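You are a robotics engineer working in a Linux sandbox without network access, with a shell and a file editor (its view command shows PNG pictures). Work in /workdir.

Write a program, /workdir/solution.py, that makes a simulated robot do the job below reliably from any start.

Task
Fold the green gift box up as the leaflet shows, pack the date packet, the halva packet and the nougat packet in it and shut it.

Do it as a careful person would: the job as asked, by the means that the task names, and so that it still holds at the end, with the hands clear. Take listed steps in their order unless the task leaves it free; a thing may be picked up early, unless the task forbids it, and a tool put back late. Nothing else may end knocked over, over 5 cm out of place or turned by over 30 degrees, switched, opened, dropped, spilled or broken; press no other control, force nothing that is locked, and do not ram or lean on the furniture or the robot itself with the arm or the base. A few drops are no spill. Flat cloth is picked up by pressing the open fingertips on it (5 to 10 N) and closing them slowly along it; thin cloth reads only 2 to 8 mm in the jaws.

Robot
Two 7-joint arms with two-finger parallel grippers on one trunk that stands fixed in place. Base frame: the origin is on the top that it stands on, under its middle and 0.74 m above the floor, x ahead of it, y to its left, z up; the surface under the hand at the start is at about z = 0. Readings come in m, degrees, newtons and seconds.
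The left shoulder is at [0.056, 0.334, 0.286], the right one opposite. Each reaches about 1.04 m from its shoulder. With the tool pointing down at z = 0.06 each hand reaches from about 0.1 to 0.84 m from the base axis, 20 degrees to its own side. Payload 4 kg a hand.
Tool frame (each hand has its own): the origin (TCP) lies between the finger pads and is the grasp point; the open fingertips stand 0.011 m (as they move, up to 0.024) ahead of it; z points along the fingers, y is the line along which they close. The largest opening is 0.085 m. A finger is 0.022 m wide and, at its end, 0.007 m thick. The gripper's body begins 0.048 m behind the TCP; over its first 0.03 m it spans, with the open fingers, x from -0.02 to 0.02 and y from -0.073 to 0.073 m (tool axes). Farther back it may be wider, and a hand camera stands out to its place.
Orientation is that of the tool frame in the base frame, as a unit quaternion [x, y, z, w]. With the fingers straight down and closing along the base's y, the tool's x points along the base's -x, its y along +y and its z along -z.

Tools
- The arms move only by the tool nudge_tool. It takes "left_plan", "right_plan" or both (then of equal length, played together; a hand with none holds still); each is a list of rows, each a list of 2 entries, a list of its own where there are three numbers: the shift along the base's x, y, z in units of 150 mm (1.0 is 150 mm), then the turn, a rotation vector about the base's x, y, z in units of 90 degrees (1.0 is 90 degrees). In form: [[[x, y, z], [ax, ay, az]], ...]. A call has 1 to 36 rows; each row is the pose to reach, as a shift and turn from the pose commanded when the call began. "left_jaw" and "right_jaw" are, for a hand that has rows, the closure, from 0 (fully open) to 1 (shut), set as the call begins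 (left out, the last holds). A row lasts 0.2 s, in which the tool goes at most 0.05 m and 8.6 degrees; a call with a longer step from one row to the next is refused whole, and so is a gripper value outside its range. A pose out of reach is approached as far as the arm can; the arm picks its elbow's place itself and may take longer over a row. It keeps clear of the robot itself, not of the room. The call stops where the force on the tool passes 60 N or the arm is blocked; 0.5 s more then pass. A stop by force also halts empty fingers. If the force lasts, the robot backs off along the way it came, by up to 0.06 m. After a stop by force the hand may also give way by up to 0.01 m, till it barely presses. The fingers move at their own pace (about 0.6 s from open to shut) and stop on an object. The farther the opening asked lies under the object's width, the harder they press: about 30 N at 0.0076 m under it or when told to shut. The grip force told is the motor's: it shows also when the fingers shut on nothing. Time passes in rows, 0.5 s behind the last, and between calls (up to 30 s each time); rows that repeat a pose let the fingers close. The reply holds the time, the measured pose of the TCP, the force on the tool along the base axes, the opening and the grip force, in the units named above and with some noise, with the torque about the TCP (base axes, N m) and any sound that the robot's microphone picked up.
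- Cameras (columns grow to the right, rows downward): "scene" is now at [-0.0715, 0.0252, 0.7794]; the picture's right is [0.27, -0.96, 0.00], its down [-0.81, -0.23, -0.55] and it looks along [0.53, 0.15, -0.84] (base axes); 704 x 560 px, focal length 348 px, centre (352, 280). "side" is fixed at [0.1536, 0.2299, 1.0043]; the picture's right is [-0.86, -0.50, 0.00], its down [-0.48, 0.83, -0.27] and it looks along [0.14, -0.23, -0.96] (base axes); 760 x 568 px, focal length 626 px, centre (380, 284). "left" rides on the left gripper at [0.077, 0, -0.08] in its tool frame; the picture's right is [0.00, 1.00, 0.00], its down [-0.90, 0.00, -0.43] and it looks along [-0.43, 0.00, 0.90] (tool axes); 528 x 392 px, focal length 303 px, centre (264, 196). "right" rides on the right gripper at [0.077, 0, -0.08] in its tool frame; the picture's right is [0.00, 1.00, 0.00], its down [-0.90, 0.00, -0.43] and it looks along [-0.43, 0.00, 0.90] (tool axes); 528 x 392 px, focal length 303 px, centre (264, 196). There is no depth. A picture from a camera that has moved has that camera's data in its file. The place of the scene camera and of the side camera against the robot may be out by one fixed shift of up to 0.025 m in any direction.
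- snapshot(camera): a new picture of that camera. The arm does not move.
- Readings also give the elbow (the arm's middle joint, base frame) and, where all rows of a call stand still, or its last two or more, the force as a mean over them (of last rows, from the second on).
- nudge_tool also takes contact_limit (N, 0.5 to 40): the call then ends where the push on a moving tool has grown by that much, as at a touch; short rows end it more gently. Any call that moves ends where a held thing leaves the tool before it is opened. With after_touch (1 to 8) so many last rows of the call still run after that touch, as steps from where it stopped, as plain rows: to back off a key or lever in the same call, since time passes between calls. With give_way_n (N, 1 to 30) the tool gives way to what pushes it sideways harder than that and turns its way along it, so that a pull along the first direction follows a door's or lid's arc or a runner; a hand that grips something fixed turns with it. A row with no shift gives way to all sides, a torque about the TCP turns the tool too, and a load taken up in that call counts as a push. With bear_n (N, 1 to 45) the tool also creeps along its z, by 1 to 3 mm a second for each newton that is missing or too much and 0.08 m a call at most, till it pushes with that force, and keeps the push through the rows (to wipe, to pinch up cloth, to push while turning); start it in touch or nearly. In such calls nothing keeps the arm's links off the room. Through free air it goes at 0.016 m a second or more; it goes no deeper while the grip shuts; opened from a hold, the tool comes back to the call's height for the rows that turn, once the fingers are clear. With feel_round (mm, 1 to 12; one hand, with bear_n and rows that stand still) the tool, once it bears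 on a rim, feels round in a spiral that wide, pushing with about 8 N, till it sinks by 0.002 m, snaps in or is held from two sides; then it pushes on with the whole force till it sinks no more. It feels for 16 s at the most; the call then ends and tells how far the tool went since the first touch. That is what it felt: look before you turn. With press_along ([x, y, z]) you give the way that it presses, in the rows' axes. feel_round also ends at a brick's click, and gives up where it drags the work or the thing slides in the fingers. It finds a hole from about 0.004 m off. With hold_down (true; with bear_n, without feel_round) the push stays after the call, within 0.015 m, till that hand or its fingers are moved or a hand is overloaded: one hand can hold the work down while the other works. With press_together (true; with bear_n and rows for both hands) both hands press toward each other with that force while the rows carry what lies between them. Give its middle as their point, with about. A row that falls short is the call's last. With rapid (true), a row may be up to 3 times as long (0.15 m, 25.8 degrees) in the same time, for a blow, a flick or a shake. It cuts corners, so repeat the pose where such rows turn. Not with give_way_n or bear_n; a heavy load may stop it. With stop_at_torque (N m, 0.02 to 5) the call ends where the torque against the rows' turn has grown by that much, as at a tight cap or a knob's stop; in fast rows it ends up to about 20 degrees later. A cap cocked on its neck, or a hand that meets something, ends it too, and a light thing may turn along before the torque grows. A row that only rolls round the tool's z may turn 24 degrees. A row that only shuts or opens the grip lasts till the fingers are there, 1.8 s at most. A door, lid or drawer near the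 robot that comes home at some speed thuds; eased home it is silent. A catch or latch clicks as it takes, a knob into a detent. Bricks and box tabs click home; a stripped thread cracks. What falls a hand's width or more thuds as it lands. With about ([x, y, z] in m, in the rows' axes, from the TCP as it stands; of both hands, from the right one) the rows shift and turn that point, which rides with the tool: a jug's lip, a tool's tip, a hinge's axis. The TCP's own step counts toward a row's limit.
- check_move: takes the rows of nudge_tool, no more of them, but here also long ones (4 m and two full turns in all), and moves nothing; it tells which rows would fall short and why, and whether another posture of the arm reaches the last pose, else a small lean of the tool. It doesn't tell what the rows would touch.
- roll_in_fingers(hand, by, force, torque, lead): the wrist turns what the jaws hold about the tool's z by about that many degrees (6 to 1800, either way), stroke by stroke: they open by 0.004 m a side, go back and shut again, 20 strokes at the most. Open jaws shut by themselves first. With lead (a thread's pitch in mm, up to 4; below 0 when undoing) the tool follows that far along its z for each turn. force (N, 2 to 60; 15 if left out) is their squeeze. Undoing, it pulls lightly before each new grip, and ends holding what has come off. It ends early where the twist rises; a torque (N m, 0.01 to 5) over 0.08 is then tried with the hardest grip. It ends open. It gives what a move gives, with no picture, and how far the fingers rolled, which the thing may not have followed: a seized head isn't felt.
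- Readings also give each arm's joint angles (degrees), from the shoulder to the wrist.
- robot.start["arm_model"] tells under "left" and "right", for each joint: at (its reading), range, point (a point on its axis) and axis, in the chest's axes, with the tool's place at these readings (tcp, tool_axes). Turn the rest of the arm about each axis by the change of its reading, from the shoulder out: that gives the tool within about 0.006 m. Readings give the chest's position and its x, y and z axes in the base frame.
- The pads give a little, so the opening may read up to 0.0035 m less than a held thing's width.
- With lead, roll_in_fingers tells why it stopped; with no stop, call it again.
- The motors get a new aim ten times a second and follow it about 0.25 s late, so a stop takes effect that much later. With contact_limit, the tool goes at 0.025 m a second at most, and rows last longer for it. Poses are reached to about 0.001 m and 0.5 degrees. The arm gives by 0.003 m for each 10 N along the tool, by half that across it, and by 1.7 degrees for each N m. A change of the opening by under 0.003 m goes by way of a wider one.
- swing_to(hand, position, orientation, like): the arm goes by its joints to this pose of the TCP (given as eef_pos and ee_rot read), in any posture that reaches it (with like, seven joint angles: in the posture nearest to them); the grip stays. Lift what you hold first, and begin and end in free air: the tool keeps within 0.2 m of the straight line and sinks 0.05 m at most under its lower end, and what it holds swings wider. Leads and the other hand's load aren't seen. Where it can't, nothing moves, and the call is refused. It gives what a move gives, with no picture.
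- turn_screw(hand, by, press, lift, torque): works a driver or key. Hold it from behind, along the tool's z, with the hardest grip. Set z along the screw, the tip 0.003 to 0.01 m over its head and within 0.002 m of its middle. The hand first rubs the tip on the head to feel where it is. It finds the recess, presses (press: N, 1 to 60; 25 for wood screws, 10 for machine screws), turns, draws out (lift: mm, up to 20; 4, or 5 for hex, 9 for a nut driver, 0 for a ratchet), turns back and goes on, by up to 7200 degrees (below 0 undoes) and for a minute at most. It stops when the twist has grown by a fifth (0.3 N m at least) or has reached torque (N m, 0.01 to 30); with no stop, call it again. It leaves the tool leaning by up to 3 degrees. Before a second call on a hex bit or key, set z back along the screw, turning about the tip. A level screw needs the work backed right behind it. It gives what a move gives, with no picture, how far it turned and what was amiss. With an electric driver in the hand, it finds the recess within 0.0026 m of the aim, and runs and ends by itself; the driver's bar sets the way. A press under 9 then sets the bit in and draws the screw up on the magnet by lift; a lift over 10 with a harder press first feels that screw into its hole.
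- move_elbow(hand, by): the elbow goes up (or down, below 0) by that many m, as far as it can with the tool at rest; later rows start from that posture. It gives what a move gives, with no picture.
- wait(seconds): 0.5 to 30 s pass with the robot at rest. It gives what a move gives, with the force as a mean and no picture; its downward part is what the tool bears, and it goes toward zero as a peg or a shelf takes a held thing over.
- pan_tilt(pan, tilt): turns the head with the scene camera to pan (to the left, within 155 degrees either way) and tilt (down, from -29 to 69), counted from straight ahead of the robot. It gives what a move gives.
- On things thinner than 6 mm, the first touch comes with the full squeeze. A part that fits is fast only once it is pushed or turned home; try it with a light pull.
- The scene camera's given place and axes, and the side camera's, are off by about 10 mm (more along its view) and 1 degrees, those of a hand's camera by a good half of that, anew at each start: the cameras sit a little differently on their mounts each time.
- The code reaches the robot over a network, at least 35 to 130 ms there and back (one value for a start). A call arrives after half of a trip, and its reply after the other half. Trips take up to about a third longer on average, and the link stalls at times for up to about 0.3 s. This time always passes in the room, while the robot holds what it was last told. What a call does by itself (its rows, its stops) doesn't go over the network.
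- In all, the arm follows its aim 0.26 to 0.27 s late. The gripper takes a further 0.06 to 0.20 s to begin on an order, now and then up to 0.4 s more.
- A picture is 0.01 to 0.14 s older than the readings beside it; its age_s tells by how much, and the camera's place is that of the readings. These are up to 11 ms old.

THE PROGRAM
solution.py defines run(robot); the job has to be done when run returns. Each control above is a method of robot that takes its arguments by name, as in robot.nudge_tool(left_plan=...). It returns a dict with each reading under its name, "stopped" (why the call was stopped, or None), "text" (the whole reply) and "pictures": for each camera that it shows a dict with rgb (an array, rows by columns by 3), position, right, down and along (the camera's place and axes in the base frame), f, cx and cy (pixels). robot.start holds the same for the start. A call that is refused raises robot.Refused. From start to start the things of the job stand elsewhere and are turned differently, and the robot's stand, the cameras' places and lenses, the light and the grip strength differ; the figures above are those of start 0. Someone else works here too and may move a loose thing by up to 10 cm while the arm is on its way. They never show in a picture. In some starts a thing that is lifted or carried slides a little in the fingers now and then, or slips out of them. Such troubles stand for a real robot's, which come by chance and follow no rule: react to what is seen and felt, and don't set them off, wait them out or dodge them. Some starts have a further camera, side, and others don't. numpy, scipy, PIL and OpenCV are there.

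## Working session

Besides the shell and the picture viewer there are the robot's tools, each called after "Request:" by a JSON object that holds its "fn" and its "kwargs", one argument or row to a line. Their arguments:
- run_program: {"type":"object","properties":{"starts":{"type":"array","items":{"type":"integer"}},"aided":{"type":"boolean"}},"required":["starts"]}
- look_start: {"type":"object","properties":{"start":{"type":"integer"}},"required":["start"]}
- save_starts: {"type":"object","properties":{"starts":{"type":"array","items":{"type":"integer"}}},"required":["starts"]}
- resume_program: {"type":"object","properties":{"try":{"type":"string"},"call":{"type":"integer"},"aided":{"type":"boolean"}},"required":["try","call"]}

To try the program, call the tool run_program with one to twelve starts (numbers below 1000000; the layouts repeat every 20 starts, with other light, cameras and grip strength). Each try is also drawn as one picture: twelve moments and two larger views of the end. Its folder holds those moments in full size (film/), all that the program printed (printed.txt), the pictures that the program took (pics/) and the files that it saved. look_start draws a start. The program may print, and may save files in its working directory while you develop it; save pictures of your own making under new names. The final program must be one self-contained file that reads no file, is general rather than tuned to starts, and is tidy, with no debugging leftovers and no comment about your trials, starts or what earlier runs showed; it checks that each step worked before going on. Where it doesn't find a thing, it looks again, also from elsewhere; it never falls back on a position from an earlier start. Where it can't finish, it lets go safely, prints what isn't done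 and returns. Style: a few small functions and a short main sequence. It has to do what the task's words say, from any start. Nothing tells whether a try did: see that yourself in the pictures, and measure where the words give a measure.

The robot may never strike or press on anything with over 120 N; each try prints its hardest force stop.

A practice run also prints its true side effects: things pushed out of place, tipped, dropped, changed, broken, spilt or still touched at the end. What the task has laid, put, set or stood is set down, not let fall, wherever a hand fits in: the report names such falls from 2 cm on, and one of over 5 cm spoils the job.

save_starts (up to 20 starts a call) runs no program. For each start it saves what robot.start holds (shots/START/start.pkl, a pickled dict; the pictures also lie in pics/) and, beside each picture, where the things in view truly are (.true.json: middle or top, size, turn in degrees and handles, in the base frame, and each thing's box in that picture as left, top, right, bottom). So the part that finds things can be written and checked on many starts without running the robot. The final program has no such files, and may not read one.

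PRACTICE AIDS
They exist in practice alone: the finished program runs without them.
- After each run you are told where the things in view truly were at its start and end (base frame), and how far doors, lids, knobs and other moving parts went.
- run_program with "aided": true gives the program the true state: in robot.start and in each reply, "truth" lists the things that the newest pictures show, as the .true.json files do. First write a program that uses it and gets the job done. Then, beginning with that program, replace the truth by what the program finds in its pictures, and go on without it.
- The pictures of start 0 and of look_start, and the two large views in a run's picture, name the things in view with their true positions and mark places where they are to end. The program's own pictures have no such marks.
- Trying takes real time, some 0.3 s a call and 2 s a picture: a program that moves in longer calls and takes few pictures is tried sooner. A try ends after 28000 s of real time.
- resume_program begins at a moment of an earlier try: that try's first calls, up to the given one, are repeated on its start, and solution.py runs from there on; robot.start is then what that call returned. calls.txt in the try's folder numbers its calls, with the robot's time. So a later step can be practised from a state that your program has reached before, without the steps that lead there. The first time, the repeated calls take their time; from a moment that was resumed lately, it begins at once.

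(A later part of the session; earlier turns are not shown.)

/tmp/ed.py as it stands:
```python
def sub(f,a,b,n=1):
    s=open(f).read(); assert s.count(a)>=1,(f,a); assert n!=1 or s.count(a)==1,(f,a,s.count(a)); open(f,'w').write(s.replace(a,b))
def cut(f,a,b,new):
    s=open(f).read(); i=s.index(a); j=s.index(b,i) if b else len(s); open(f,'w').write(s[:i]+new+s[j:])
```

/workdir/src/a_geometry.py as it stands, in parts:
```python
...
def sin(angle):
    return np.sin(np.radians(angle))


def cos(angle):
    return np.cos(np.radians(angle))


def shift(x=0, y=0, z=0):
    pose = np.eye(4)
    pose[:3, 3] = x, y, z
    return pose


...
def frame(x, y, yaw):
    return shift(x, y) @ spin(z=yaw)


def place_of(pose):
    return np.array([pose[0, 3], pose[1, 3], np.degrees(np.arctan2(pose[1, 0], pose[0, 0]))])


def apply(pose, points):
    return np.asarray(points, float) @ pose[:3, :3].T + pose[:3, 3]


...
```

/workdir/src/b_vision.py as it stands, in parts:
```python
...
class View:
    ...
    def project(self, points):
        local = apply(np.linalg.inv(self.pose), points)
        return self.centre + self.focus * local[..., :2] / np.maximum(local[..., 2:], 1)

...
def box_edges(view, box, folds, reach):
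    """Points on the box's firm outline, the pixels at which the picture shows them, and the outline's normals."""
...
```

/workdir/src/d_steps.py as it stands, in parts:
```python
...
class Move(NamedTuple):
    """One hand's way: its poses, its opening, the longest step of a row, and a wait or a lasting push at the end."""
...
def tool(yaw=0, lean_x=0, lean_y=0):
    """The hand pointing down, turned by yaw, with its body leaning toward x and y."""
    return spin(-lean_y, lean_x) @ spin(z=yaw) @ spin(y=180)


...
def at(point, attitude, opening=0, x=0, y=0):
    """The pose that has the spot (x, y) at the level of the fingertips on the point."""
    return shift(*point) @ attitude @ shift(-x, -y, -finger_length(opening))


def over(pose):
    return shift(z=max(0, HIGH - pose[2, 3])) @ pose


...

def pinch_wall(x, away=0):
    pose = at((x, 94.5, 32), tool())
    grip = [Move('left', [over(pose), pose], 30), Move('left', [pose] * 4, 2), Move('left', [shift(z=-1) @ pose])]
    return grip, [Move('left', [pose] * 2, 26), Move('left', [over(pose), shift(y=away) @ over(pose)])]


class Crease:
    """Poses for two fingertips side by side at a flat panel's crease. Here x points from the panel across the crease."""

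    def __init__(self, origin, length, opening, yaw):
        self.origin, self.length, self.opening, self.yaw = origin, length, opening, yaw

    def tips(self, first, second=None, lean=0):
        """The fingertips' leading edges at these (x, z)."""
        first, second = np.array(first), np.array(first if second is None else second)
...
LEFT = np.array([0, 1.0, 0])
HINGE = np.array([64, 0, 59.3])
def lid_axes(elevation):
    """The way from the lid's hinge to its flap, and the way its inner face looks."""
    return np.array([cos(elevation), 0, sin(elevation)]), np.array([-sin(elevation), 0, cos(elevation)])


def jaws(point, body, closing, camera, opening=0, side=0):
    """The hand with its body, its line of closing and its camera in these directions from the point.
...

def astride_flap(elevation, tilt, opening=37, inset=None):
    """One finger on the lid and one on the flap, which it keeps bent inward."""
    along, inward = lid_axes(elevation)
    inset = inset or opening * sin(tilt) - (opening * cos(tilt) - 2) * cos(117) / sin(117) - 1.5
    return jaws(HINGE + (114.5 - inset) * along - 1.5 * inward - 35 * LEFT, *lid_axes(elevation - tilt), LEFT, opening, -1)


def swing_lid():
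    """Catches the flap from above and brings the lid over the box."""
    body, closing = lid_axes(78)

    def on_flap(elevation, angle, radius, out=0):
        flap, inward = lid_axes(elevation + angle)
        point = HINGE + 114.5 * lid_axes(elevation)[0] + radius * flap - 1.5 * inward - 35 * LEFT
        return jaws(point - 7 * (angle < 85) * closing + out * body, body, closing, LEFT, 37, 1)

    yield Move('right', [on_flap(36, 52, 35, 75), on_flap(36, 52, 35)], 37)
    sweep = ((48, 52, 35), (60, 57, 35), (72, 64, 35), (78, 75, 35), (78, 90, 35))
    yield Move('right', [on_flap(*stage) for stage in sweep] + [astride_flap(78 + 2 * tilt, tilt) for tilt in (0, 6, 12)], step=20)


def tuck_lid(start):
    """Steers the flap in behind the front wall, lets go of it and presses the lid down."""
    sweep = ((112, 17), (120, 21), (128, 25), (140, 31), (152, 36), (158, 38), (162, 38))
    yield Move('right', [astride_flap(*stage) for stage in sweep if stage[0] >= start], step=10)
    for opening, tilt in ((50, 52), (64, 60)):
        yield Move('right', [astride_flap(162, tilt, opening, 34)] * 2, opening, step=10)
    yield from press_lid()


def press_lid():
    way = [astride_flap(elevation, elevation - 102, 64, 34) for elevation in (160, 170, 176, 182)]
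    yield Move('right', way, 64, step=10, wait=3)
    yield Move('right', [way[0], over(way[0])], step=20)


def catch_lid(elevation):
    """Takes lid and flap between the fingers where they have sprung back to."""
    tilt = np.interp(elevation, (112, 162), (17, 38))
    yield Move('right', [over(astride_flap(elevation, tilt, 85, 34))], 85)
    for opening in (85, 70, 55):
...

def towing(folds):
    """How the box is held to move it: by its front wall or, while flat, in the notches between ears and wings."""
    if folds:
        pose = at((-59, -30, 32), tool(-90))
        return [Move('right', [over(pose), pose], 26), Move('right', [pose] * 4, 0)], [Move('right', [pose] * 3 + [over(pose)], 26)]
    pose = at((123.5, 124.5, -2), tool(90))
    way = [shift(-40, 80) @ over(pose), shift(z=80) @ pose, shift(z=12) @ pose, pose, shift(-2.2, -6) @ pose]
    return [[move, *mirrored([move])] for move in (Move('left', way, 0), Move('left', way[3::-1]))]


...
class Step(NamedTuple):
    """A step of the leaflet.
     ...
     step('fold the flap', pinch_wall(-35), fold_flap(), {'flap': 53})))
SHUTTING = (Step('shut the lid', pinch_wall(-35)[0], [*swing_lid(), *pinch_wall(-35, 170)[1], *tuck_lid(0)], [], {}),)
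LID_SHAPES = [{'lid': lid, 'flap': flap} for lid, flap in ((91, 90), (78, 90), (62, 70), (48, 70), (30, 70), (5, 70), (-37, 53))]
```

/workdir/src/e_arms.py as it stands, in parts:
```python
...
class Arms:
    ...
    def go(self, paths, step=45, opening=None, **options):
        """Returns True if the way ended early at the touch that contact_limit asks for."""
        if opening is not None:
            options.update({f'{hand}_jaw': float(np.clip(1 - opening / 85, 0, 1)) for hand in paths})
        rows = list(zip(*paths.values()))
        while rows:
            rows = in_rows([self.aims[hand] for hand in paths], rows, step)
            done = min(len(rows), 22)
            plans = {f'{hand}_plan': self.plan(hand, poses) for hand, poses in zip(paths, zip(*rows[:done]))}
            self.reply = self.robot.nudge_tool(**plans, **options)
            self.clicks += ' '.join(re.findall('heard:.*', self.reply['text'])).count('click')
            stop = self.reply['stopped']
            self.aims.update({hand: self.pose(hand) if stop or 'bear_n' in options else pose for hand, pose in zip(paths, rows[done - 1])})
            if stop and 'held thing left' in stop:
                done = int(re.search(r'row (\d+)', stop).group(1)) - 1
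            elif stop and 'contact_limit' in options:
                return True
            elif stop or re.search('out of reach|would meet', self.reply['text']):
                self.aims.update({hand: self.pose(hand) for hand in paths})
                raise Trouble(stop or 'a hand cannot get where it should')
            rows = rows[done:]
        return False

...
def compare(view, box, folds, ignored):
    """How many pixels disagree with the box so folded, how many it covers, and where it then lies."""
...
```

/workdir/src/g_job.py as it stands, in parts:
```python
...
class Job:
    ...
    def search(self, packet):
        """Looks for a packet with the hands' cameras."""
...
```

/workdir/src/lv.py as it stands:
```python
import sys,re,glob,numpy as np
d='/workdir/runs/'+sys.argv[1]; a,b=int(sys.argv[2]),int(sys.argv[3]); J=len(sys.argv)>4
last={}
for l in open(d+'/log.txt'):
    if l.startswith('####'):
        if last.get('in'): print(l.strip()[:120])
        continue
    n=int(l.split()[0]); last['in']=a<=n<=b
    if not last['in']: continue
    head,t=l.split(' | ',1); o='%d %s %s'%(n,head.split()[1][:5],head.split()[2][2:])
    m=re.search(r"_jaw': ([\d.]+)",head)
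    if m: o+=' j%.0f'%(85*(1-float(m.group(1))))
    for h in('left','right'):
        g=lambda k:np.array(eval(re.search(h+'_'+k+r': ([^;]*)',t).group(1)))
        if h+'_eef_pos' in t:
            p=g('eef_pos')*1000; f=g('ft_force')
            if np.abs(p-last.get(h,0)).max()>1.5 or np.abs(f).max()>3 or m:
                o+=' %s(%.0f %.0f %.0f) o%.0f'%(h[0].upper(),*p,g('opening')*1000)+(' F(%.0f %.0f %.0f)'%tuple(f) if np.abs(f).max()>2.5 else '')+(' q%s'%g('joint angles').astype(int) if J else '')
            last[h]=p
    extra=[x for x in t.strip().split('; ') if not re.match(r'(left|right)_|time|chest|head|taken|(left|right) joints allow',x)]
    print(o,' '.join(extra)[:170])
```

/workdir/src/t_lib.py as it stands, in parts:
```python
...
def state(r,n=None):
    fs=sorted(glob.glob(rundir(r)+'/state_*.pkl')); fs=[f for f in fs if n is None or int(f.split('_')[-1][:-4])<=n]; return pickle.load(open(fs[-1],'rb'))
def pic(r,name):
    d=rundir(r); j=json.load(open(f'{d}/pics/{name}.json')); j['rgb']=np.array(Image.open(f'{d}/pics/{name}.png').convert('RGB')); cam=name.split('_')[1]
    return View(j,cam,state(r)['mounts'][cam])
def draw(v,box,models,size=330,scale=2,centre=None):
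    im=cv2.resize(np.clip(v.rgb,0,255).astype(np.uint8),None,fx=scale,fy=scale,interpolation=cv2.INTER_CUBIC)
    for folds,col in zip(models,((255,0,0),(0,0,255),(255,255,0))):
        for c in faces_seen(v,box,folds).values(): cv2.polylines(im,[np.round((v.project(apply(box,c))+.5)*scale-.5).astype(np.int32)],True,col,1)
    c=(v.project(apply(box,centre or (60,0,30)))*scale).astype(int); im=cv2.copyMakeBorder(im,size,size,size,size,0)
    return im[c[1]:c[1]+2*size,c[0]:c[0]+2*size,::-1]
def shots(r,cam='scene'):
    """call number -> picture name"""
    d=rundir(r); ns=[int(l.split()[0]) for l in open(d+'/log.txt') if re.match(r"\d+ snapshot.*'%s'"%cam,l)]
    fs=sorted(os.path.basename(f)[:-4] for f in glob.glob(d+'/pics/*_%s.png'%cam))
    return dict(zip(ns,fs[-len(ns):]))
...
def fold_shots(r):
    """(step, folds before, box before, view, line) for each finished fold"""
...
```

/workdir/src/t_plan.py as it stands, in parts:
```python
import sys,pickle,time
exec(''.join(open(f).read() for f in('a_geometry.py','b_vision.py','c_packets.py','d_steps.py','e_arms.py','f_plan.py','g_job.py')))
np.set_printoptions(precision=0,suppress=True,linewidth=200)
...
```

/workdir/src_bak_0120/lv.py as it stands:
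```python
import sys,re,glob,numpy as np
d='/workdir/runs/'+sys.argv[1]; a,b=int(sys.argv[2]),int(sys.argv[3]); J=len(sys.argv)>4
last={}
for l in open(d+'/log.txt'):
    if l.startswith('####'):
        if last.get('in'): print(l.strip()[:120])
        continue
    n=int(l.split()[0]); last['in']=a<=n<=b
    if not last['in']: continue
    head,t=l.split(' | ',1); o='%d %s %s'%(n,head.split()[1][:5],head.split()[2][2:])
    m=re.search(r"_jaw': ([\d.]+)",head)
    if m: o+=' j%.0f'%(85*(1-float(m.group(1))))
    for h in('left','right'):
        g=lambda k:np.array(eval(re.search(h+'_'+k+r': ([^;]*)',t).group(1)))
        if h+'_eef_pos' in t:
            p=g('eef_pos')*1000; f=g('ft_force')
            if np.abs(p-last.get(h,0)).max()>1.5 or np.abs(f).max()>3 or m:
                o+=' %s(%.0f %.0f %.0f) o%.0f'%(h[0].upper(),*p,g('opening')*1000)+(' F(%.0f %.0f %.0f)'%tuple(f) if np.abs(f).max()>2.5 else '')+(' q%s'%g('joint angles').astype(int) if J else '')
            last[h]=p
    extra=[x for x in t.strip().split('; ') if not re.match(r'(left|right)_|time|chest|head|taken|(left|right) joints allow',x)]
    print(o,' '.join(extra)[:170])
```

View /workdir/runs/063_start42/film.png

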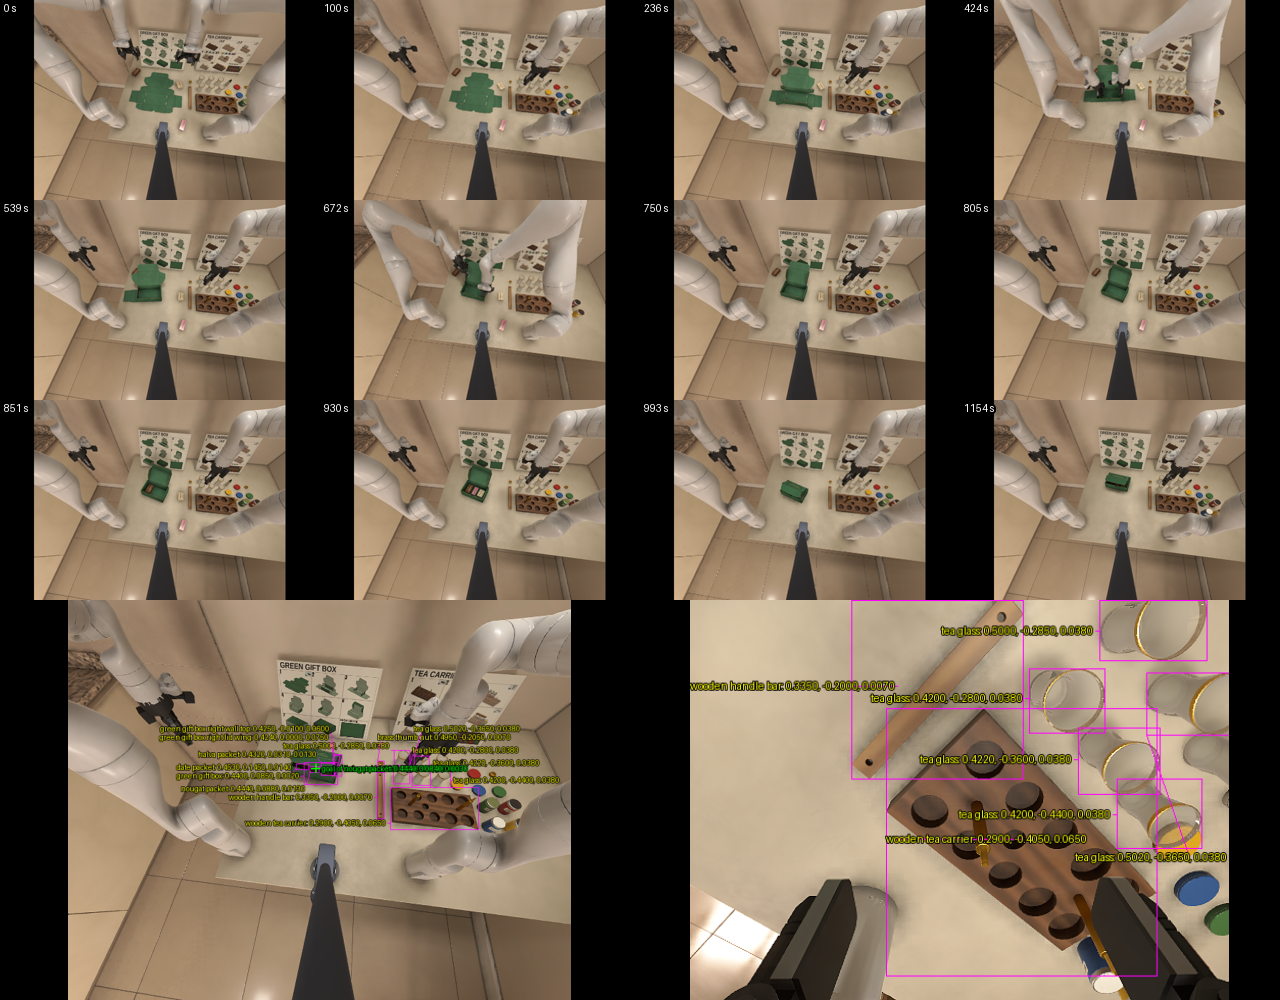

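```bash
cd /workdir/src; python3 lv.py 053_start30 368 378 | cut -c1-170; echo; python3 lv.py 063_start56 393 404 | cut -c1-170; echo; python3 lv.py 063_start54 455 467 | cut -c1-170; cat > /tmp/sh2.py <<'E'
exec(open('/workdir/src/t_lib.py').read())
ims=[]
for r,n0 in (('063_start42',407),('063_start56',387),('063_start54',449)):
    S=state(r); sh=shots(r,'right'); ss=shots(r)
    n=min(k for k in sh if k>n0); v=pic(r,sh[n]); fits=[compare(v,S['box'],{**S['folds'],**c},np.False_) for c in LID_SHAPES]
    b=int(np.argmin([f[0] for f in fits])); print(r,n,[int(f[0]) for f in fits],place_of(np.linalg.inv(S['box'])@fits[b][2]))
    m=min(k for k in ss if k>n); w=pic(r,ss[m])
    ims.append(np.vstack([cv2.resize(draw(v,fits[b][2],[],size=250,scale=1.5,centre=(0,0,40)),(500,500)),draw(w,fits[b][2],[],size=250,scale=4,centre=(0,0,40))]))
cv2.imwrite('/workdir/v/sh.png',np.hstack(ims))
E
python3 /tmp/sh2.py
```

```text
368 snaps None 
369 nudge 938.5 j37 L(295 245 55) o10 R(464 48 180) o37 
370 nudge 942.4 L(291 248 54) o10 F(-7 6 3) R(321 97 177) o39 F(9 -8 11) 
371 nudge 943.4 j26 L(294 246 55) o26 F(-4 3 -1) R(316 99 174) o38 F(3 -3 7) 
372 nudge 944.6 L(296 242 102) o25 R(312 101 173) o37 stopped in row 3 (right hand): the held thing left the tool the commanded pose is now the measured one
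373 nudge 947.2 L(351 405 244) o25 
374 nudge 950.9 R(248 123 98) o38 
375 nudge 952.4 j50 L(351 405 244) o25 R(246 123 100) o51 F(0 1 3) 
376 nudge 953.7 j64 L(351 405 244) o25 R(242 124 98) o65 F(1 -2 3) 
377 nudge 955.3 j64 L(351 405 244) o25 R(237 127 70) o65 F(-1 2 3) 
378 wait 959.0 

393 snaps None 
394 nudge 915.1 j37 L(307 213 56) o10 F(1 0 6) R(470 13 179) o37 
395 nudge 918.9 L(303 216 56) o10 F(-6 5 4) R(328 65 177) o40 F(9 -10 9) 
396 nudge 919.9 j26 L(305 215 56) o26 F(-5 5 -1) R(323 68 174) o39 F(3 -4 6) 
397 nudge 921.1 L(308 212 102) o26 R(319 70 173) o38 stopped in row 3 (right hand): the held thing left the tool the commanded pose is now the measured one
398 nudge 925.1 L(368 372 245) o26 
399 nudge 928.7 R(256 95 97) o38 F(-0 0 3) 
400 nudge 930.2 j50 L(368 372 245) o26 R(254 96 100) o51 
401 nudge 931.4 j64 L(367 372 245) o26 R(249 98 99) o65 
402 nudge 933.8 j64 L(367 372 245) o26 R(245 100 92) o71 F(-6 -10 44) 
403 wait 937.4 R(245 100 92) o71 F(-5 -9 44) 
404 nudge 938.8 R(249 99 120) o68 F(-4 1 9) stopped in row 5 (right hand): the held thing left the tool the commanded pose is now the measured one

455 snaps None 
456 nudge 1056.2 j37 L(300 261 56) o9 F(-0 0 8) R(470 68 178) o37 stops so far: 1, the hardest at 60 N
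457 nudge 1059.5 L(296 264 56) o10 F(-8 7 0) R(325 114 176) o40 F(9 -9 9) stops so far: 1, the hardest at 60 N
458 nudge 1060.5 j26 L(298 263 57) o27 F(-4 4 -1) R(320 117 174) o39 F(3 -4 5) stops so far: 1, the hardest at 60 N
459 nudge 1063.4 L(350 410 245) o26 R(317 119 173) o38 stops so far: 1, the hardest at 60 N stopped in row 9 (right hand): the held thing left the tool the commanded pose
460 nudge 1064.2 L(353 423 245) o26 stops so far: 1, the hardest at 60 N
461 nudge 1067.7 R(254 142 98) o38 F(-2 2 4) stops so far: 1, the hardest at 60 N
462 nudge 1069.1 j50 L(354 422 245) o26 R(251 142 100) o52 F(-1 -0 3) stops so far: 1, the hardest at 60 N
463 nudge 1070.3 j64 L(354 422 245) o26 R(246 143 99) o65 stops so far: 1, the hardest at 60 N
464 nudge 1071.8 j64 L(354 422 245) o26 R(245 144 83) o69 F(2 -6 22) stops so far: 1, the hardest at 60 N
465 wait 1075.4 R(246 144 82) o70 F(2 -6 22) stops so far: 1, the hardest at 60 N
466 nudge 1076.5 R(245 142 92) o64 stops so far: 1, the hardest at 60 N stopped in row 3 (right hand): the held thing left the tool the commanded pose is now the measured
467 nudge 1078.9 R(247 142 245) o64 stops so far: 1, the hardest at 60 N
063_start42 431 [4612, 3638, 1667, 4106, 6964, 9587, 20743] [-7.1  0.8 -2.7]
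063_start56 412 [5962, 5563, 3584, 2931, 5389, 8988, 24189] [-13.4  -3.6  -3.5]
063_start54 473 [5021, 4147, 2048, 2533, 4798, 7313, 20133] [-11.4   1.4  -2.9]
```

View /workdir/v/sh.png

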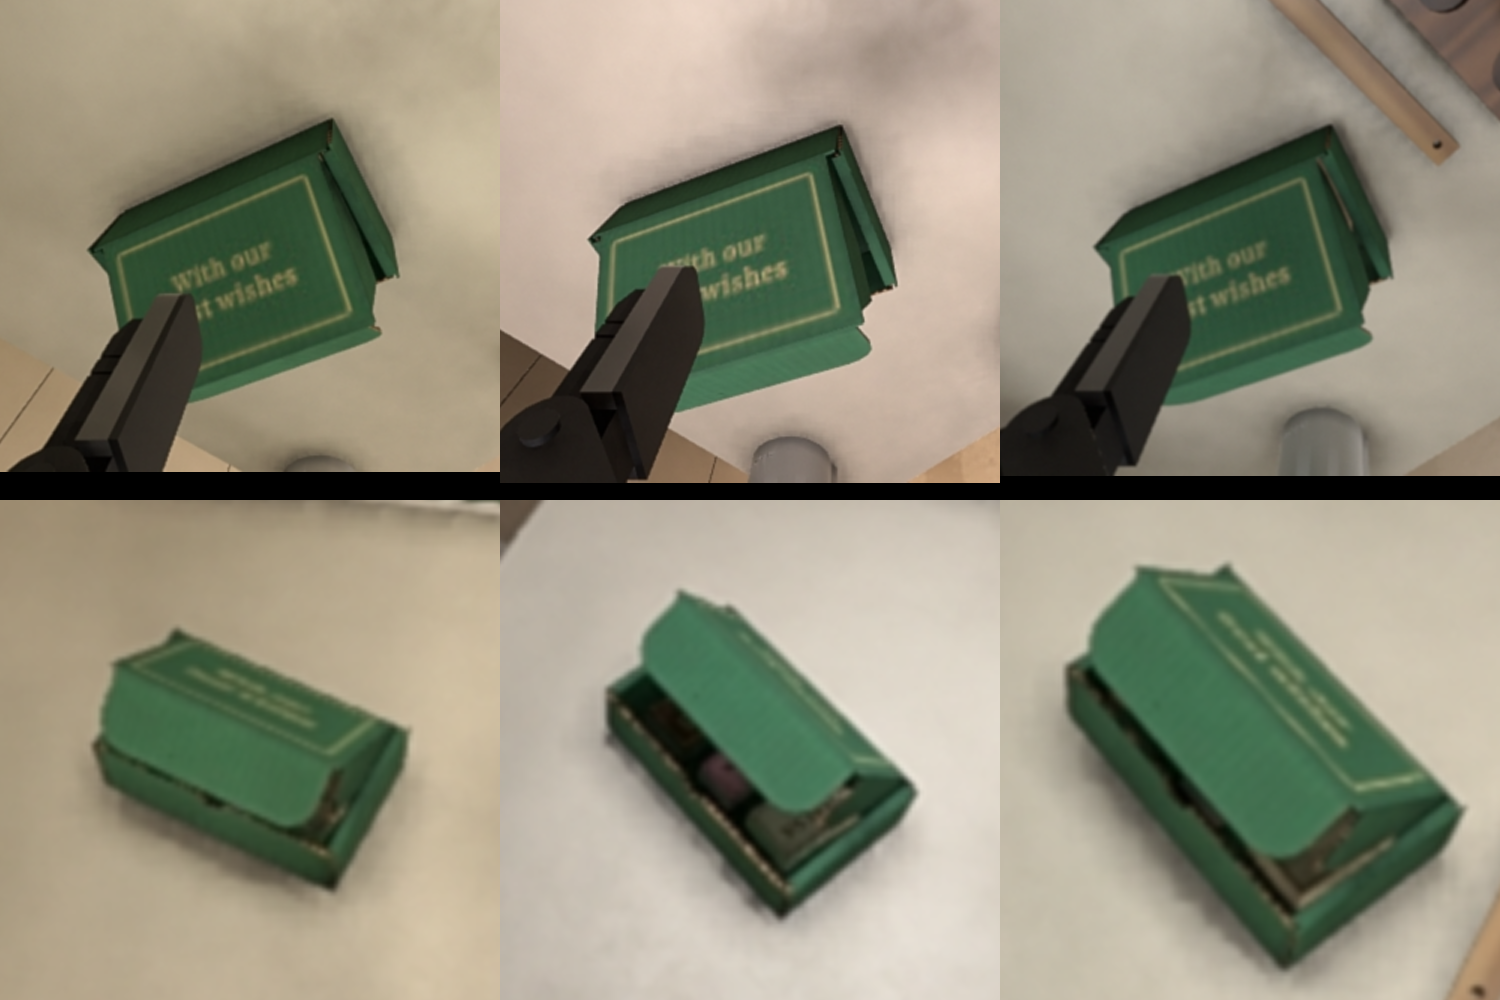

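```bash
cd /workdir/src; python3 - <<'E'
exec(open('/tmp/ed.py').read())
f='d_steps.py'
cut(f,'def pinch_wall','class Crease','''def pinch_wall(x, lean=0, away=0):
    pose = at((x, 94.5, 32), tool(0, lean))
    clear = pose @ shift(z=-90)
    grip = [Move('left', [over(clear), clear, pose], 30), Move('left', [pose] * 4, 2), Move('left', [shift(z=-1) @ pose])]
    return grip, [Move('left', [pose] * 2, 26), Move('left', [clear, shift(y=away) @ over(clear)])]


''')
cut(f,'def astride_flap','def towing','''def astride_flap(elevation, tilt, opening=37, inset=None):
    """One finger on the lid and one on the flap, which it keeps bent inward."""
    along, inward = lid_axes(elevation)
    inset = inset or opening * sin(tilt) - (opening * cos(tilt) - 2) * cos(117) / sin(117) - 1.5
    return jaws(HINGE + (114.5 - inset) * along - 1.5 * inward - 35 * LEFT, *lid_axes(elevation - tilt), LEFT, opening, -1)


def on_flap(elevation, angle, direction, opening=37, out=0):
    """One fingertip on the flap's outer face, with the hand's body in that direction."""
    (flap, inward), (body, closing) = lid_axes(elevation + angle), lid_axes(direction)
    point = HINGE + 114.5 * lid_axes(elevation)[0] + 35 * flap - 1.5 * inward - 35 * LEFT
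    return jaws(point - 7 * (flap @ body > 0.1) * closing + out * body, body, closing, LEFT, opening, 1)


def swing_lid():
    """Catches the flap from above and brings the lid over the box."""
    yield Move('right', [on_flap(36, 52, 78, out=75), on_flap(36, 52, 78)], 37)
    rising = [on_flap(*stage, 78) for stage in ((48, 52), (60, 57), (72, 64), (78, 75), (78, 90))]
    yield Move('right', rising + [astride_flap(*stage) for stage in ((78, 0), (90, 6), (102, 12), (112, 17), (120, 21))], step=20)


def tuck_lid(start):
    """Steers the flap in behind the front wall, lets go of it and presses the lid down."""
    sweep = [astride_flap(*stage) for stage in ((128, 25), (140, 31), (152, 36)) if stage[0] > start]
    yield Move('right', sweep + [astride_flap(*stage, 37, 35) for stage in ((158, 42), (163, 52), (168, 66))], step=10)
    yield Move('right', [astride_flap(168, 72, 56, 34)] * 2, 56, step=10)
    yield from press_lid()


def press_lid():
    way = [astride_flap(elevation, elevation - 96, 76, 34) for elevation in (168, 176, 183)]
    yield Move('right', way[:1] + way, 76, step=10, wait=3)
    yield Move('right', [way[0], over(way[0])], step=20)


def catch_lid(elevation):
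    """Bends the flap of a lid that has sprung back with one fingertip, and takes both between the fingers."""
    tilt = np.interp(elevation, (112, 152), (17, 36))
    way = [on_flap(elevation, angle, elevation - tilt, 70, out) for angle, out in ((45, 25), (55, 0), (70, 0), (85, 0), (100, 0))]
    yield Move('right', [over(way[0])] + way, 70, step=15)
    yield Move('right', [on_flap(elevation, 108, elevation - tilt, 52)] * 2, 52, step=10)
    yield Move('right', [astride_flap(elevation, tilt)] * 2, 37, step=10)


''')
sub(f,"SHUTTING = (Step('shut the lid', pinch_wall(-35)[0], [*swing_lid(), *pinch_wall(-35, 170)[1], *tuck_lid(0)], [], {}),)",
"BELOW_LID = pinch_wall(-22, -30, 170)\nSHUTTING = (Step('shut the lid', BELOW_LID[0], [*swing_lid(), *BELOW_LID[1], *tuck_lid(120)], [], {}),)")
sub('e_arms.py',"""            self.aims.update({hand: self.pose(hand) if stop or 'bear_n' in options else pose for hand, pose in zip(paths, rows[done - 1])})
""","""            self.aims.update({hand: self.pose(hand) if stop or 'bear_n' in options else pose for hand, pose in zip(paths, rows[done - 1])})
""")
E
python3 t_plan.py 2 16 14 10; python3 lv.py 063_start48 24 124 q | cut -c1-260 | head -70
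```

```text
 2 [288.  86.  -1.] | = 0.2 | [360  80 -27] 1.4 | [300 140   0] 1.9 | [345 100  -9] 1.3 | = 0.0 | = 0.1 | [240  40  18] 1.6 13s
16 [297. 141.  -9.] | [285 120   0] 1.1 | [360  80 -27] 1.5 | [330 100  -9] 1.3 | = 0.2 | = 0.0 | = 0.0 | [240  40  18] 1.5 13s
14 [325. 358. -26.] | [300 240  36] 4.3 | [390 260 -18] 2.9 | [300 300   9] 1.6 | [315 280   0] 1.1 | [315 280   9] 1.1 | [315 160  -9] 4.8 | [405 200 -36] 3.3
      block halva right -0.0 -> [170.  60. -60.] 0.6 then 0.2 11s
10 [250. 214. -20.] | [255 160  18] 1.6 | [360 100 -27] 1.8 | [300 200  -9] 1.5 | [300 160 -18] 1.2 | [300 160  -9] 1.1 | [300 140 -18] 1.1 | [255  40  18] 2.1
      awk16 halva right -0.1 -> [ 130. -100.  -90.] 4.5 then 0.2
      awk22 nougat right 3.1 -> [ 90. 100. -60.] 11.6 then 0.1 12s
24 swing 50.8 L(350 520 251) o85 q[-39   9  -7 107   1  63  76] R(329 -250 251) o85 q[-12   1 -28 116   0  62  28] 
25 swing 52.7 
26 snaps None 
27 snaps None 
#### 27 t53 look at the table: (302 120 -17) e(0.1 0.3 -0.1)  () c0
28 snaps None 
29 check None every row is in reach
30 nudge 73.9 j67 L(541 315 144) o67 q[-15  35 -26  93  18  55 111] R(330 -250 250) o85 q[-12   1 -28 116   0  62  28] 
31 snaps None 
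32 nudge 76.0 L(547 315 61) o67 q[-12  43 -22  96  22  44 107] 
33 nudge 78.0 L(547 316 25) o67 q[-11  47 -21  97  24  39 105] 
34 nudge 79.8 j36 L(547 316 25) o36 q[-11  47 -21  97  24  39 105] R(330 -250 250) o85 q[-12   1 -28 116   0  62  28] 
35 nudge 81.7 j51 L(547 317 47) o51 q[-12  45 -22  97  23  42 106] R(330 -250 250) o85 q[-12   1 -28 116   0  62  28] 
36 nudge 85.9 j81 L(546 317 246) o81 q[-16  29 -29  82  15  71 114] R(330 -250 250) o85 q[-12   1 -28 116   0  62  28] 
37 nudge 87.3 j85 L(546 317 246) o81 q[-16  29 -29  82  15  71 114] R(329 -250 270) o85 q[-12   0 -28 114   0  66  29] 
38 nudge 88.5 j85 L(546 317 246) o81 q[-16  29 -29  82  15  71 114] R(329 -250 250) o85 q[-12   1 -28 116   0  62  28] 
39 nudge 89.2 
40 nudge 92.0 L(348 520 250) o81 q[-40   9  -7 107   1  63  77] 
41 swing 92.9 L(350 520 250) o81 q[-40   9  -7 107   1  63  77] 
42 swing 94.7 
#### recovered
43 snaps None 
44 check None right hand would fall short: row 9, 10 (row 9: the arm would meet the other arm short by 0.038 m and 0.0 degrees no clear posture reaches the last pose from here it does 
45 check None right hand would fall short: row 9, 10 (row 9: the arm would meet the other arm short by 0.036 m and 0.0 degrees no clear posture reaches the last pose from here it does 
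46 check None every row is in reach
47 nudge 110.4 j56 L(300 -150 177) o56 F(-3 0 38) q[ 36  41 -45  83  30  62  60] R(328 -251 236) o79 F(3 -1 -37) q[-10   1 -30 119   4  58  23] 
48 snaps None 
49 nudge 111.7 L(300 -148 104) o56 q[ 38  46 -41  89  35  52  55] R(329 -254 236) o77 q[ -9   1 -30 120   6  57  21] stops so far: 1, the hardest at 88 N stopped in row 3 (right hand): the force on the tool passed its limit at 88 N (the readings are from after
50 nudge 114.1 j71 L(297 -159 182) o71 q[ 36  40 -45  85  30  58  59] R(327 -255 228) o76 q[ -9   2 -30 121   6  56  21] stops so far: 1, the hardest at 88 N
51 nudge 116.7 j85 L(299 -154 286) o81 F(-0 2 -28) q[ 37  37 -48  69  24  79  64] R(332 -251 240) o76 F(-0 -3 28) q[-12   0 -28 120   1  56  27] stops so far: 1, the hardest at 88 N
52 nudge 118.7 j85 L(300 -157 297) o83 F(1 3 -16) q[ 36  36 -48  69  24  78  64] R(331 -254 254) o85 F(-1 -3 15) q[-11  -1 -28 118   1  60  27] stops so far: 1, the hardest at 88 N
53 nudge 119.9 j85 L(300 -155 290) o81 F(1 4 -27) q[ 36  36 -48  69  24  78  64] R(334 -251 245) o85 F(-0 -3 27) q[-11   0 -28 119   1  57  27] stops so far: 1, the hardest at 88 N
54 nudge 120.7 L(300 -155 290) o81 F(1 4 -27) q[ 36  36 -48  69  24  78  64] R(334 -251 245) o85 F(-1 -3 27) q[-12   0 -28 119   1  57  27] stops so far: 1, the hardest at 88 N
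55 nudge 121.8 L(297 -118 292) o80 q[ 33  32 -47  75  22  77  60] R(334 -244 247) o85 q[ -9   0 -30 118   4  58  22] stops so far: 2, the hardest at 88 N stopped in row 3 (left hand): the force on the tool passed its limit at 60 N (the readings are from after 
56 swing 125.8 L(350 521 250) o80 q[-40   9  -8 107   1  62  76] stops so far: 2, the hardest at 88 N
57 swing 127.7 R(330 -250 250) o85 q[-11   1 -28 116   0  62  28] stops so far: 2, the hardest at 88 N
#### recovered
58 snaps None 
59 check None right hand would fall short: row 9, 10 (row 9: the arm would meet the other arm short by 0.038 m and 0.0 degrees no clear posture reaches the last pose from here it does 
60 check None right hand would fall short: row 9, 10 (row 9: the arm would meet the other arm short by 0.036 m and 0.0 degrees no clear posture reaches the last pose from here it does 
61 check None every row is in reach
62 nudge 143.2 j56 L(301 -150 176) o56 F(-5 0 40) q[ 36  42 -45  83  31  62  60] R(328 -252 236) o79 F(4 -0 -39) q[-10   1 -29 119   4  58  23] stops so far: 2, the hardest at 88 N
63 snaps None 
64 nudge 144.5 L(297 -156 160) o56 q[ 35  42 -45  87  32  55  60] R(325 -254 228) o77 F(-1 -0 -5) q[ -8   1 -30 121   7  56  18] stops so far: 3, the hardest at 88 N stopped in row 3 (right hand): the force on the tool passed its limit at 80 N (the readings ar
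65 nudge 146.1 j71 L(300 -156 183) o71 q[ 35  41 -46  84  30  60  61] R(326 -254 229) o76 q[ -9   1 -30 121   6  56  20] stops so far: 3, the hardest at 88 N
66 nudge 148.1 j85 L(302 -154 248) o85 q[ 34  37 -48  77  27  69  65] R(326 -254 229) o76 q[ -9   1 -30 121   6  56  20] stops so far: 3, the hardest at 88 N
67 nudge 149.7 j85 L(301 -154 248) o85 q[ 34  37 -48  77  27  69  65] R(326 -254 249) o85 q[ -9   0 -29 118   4  60  22] stops so far: 3, the hardest at 88 N
68 nudge 150.9 j85 L(301 -154 248) o85 q[ 34  37 -48  77  27  69  65] R(326 -253 244) o85 q[ -9   0 -29 118   5  59  21] stops so far: 3, the hardest at 88 N
69 nudge 151.7 stops so far: 3, the hardest at 88 N
70 nudge 156.2 L(352 519 256) o85 q[-43  10 -12 105   3  65  74] R(331 -249 250) o85 q[-11   1 -27 116   1  62  27] stops so far: 3, the hardest at 88 N
71 swing 158.0 L(350 520 251) o85 q[-40   9  -8 107   1  63  76] stops so far: 3, the hardest at 88 N
72 swing 159.9 stops so far: 3, the hardest at 88 N
#### recovered
73 snaps None 
74 check None right hand would fall short: row 9, 10 (row 9: the arm would meet the other arm short by 0.038 m and 0.0 degrees no clear posture reaches the last pose from here it does 
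75 check None right hand would fall short: row 9, 10 (row 9: the arm would meet the other arm short by 0.034 m and 0.0 degrees no clear posture reaches the last pose from here it does 
76 check None every row is in reach
77 nudge 175.2 j56 L(302 -148 178) o56 F(-6 -4 38) q[ 36  42 -45  82  30  63  60] R(329 -250 236) o80 F(6 4 -39) q[ -9   1 -29 119   5  58  21] stops so far: 3, the hardest at 88 N
78 snaps None 
79 nudge 176.5 L(300 -159 163) o56 q[ 36  41 -44  87  32  55  58] R(328 -254 228) o77 q[ -7   1 -30 121   8  56  17] stops so far: 4, the hardest at 88 N stopped in row 3 (right hand): the force on the tool passed its limit at 83 N (the readings are from after
80 nudge 178.1 j71 L(300 -158 184) o71 q[ 36  40 -45  84  30  59  60] R(328 -254 228) o76 q[ -8   2 -29 120   6  56  20] stops so far: 4, the hardest at 88 N
81 nudge 180.1 j85 L(300 -158 247) o85 q[ 35  37 -47  78  27  68  62] R(328 -254 228) o76 q[ -8   2 -29 120   6  56  20] stops so far: 4, the hardest at 88 N
82 nudge 181.7 j85 L(300 -158 247) o85 q[ 35  37 -47  78  27  68  62] R(328 -255 248) o85 q[ -9   0 -29 118   4  60  22] stops so far: 4, the hardest at 88 N
83 nudge 182.9 j85 L(300 -158 247) o85 q[ 35  37 -47  78  27  68  62] R(328 -255 244) o85 q[ -9   0 -29 118   5  60  22] stops so far: 4, the hardest at 88 N
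84 nudge 183.7 stops so far: 4, the hardest at 88 N
85 nudge 187.6 L(348 524 249) o85 q[-43  10 -11 106   2  64  75] R(329 -250 251) o85 q[-10   1 -27 116   0  62  27] stops so far: 4, the hardest at 88 N
86 swing 188.6 L(350 520 250) o85 q[-39   9  -7 107   1  63  76] stops so far: 4, the hardest at 88 N
87 swing 190.3 stops so far: 4, the hardest at 88 N
#### recovered
88 snaps None 
```

```bash
cd /workdir/src; python3 lv.py 063_start54 52 75 | cut -c1-230; cat > /tmp/bias.py <<'E'
exec(open('/workdir/src/t_lib.py').read())
def cases(runs):
    for r in runs:
        for s,folds,box,v,l in fold_shots(r):
            m=re.search(r'e\(([-\d. ]+)\)',l)
            if m and abs(np.array(m.group(1).split(),float)).max()<20: yield r,s,{**folds,**s.folds},box@frame(*map(float,m.group(1).split())),v
if __name__=='__main__':
  ims=[]
  for r,s,folds,true,v in cases(['063_start42','063_start56','063_start54']):
    if s.name.endswith(('left side','flap')):
        k=7; im=draw(v,true,[],size=260,scale=k*0.62,centre=(10,0,30)).copy(); sc=k*0.62
        c=(v.project(apply(true,(10,0,30)))*sc).astype(int)-260
        p,px,nm=box_edges(v,true,folds,4)
        for a,b in zip(v.project(apply(true,p)),px):
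            cv2.circle(im,tuple(((a+.5)*sc-.5-c).round().astype(int)),1,(0,0,255),-1); cv2.circle(im,tuple(((b+.5)*sc-.5-c).round().astype(int)),1,(0,255,255),-1)
        ims.append(im)
  cv2.imwrite('/workdir/v/sh.png',np.vstack([np.hstack(ims[0::2]),np.hstack(ims[1::2])]))
E
python3 /tmp/bias.py
```

```text
52 nudge 130.0 L(247 454 244) o0 R(488 125 245) o0 
53 nudge 131.6 
54 nudge 134.5 L(350 520 250) o0 R(330 -249 249) o0 
55 swing 135.8 
56 swing 136.8 
57 snaps None 
#### tow (300 240 36) off (-2 10 -2)
58 snaps None 
59 nudge 151.7 j4 L(314 262 54) o4 R(330 -250 250) o0 
60 nudge 152.5 L(314 261 29) o4 
61 nudge 154.2 L(314 261 28) o4 F(-3 -0 28) 
62 snaps None 
63 nudge 159.7 j85 L(314 261 28) o4 F(-3 -1 28) R(235 86 214) o85 
64 nudge 161.5 j85 L(314 261 28) o4 F(-3 1 28) R(177 172 18) o85 
65 nudge 164.8 L(315 262 28) o4 F(-3 0 28) R(185 177 11) o86 F(-7 -7 6) 
66 nudge 165.9 stops so far: 1, the hardest at 60 N stopped in row 3 (left hand): the force on the tool passed its limit at 60 N (the readings are from after the stop) the commanded pos
67 nudge 167.3 j85 L(316 262 29) o4 R(186 177 32) o85 stops so far: 1, the hardest at 60 N
68 nudge 170.4 j85 L(316 262 29) o4 R(186 177 245) o85 stops so far: 1, the hardest at 60 N
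69 nudge 172.2 j19 L(315 262 48) o18 R(186 177 245) o85 stops so far: 1, the hardest at 60 N
70 nudge 175.6 j48 L(315 262 245) o48 R(186 177 245) o85 stops so far: 1, the hardest at 60 N
71 nudge 176.3 stops so far: 1, the hardest at 60 N
72 nudge 181.3 L(350 520 250) o48 R(331 -250 251) o85 stops so far: 1, the hardest at 60 N
73 swing 183.1 stops so far: 1, the hardest at 60 N
74 swing 184.2 stops so far: 1, the hardest at 60 N
#### recovered
75 snaps None 
```

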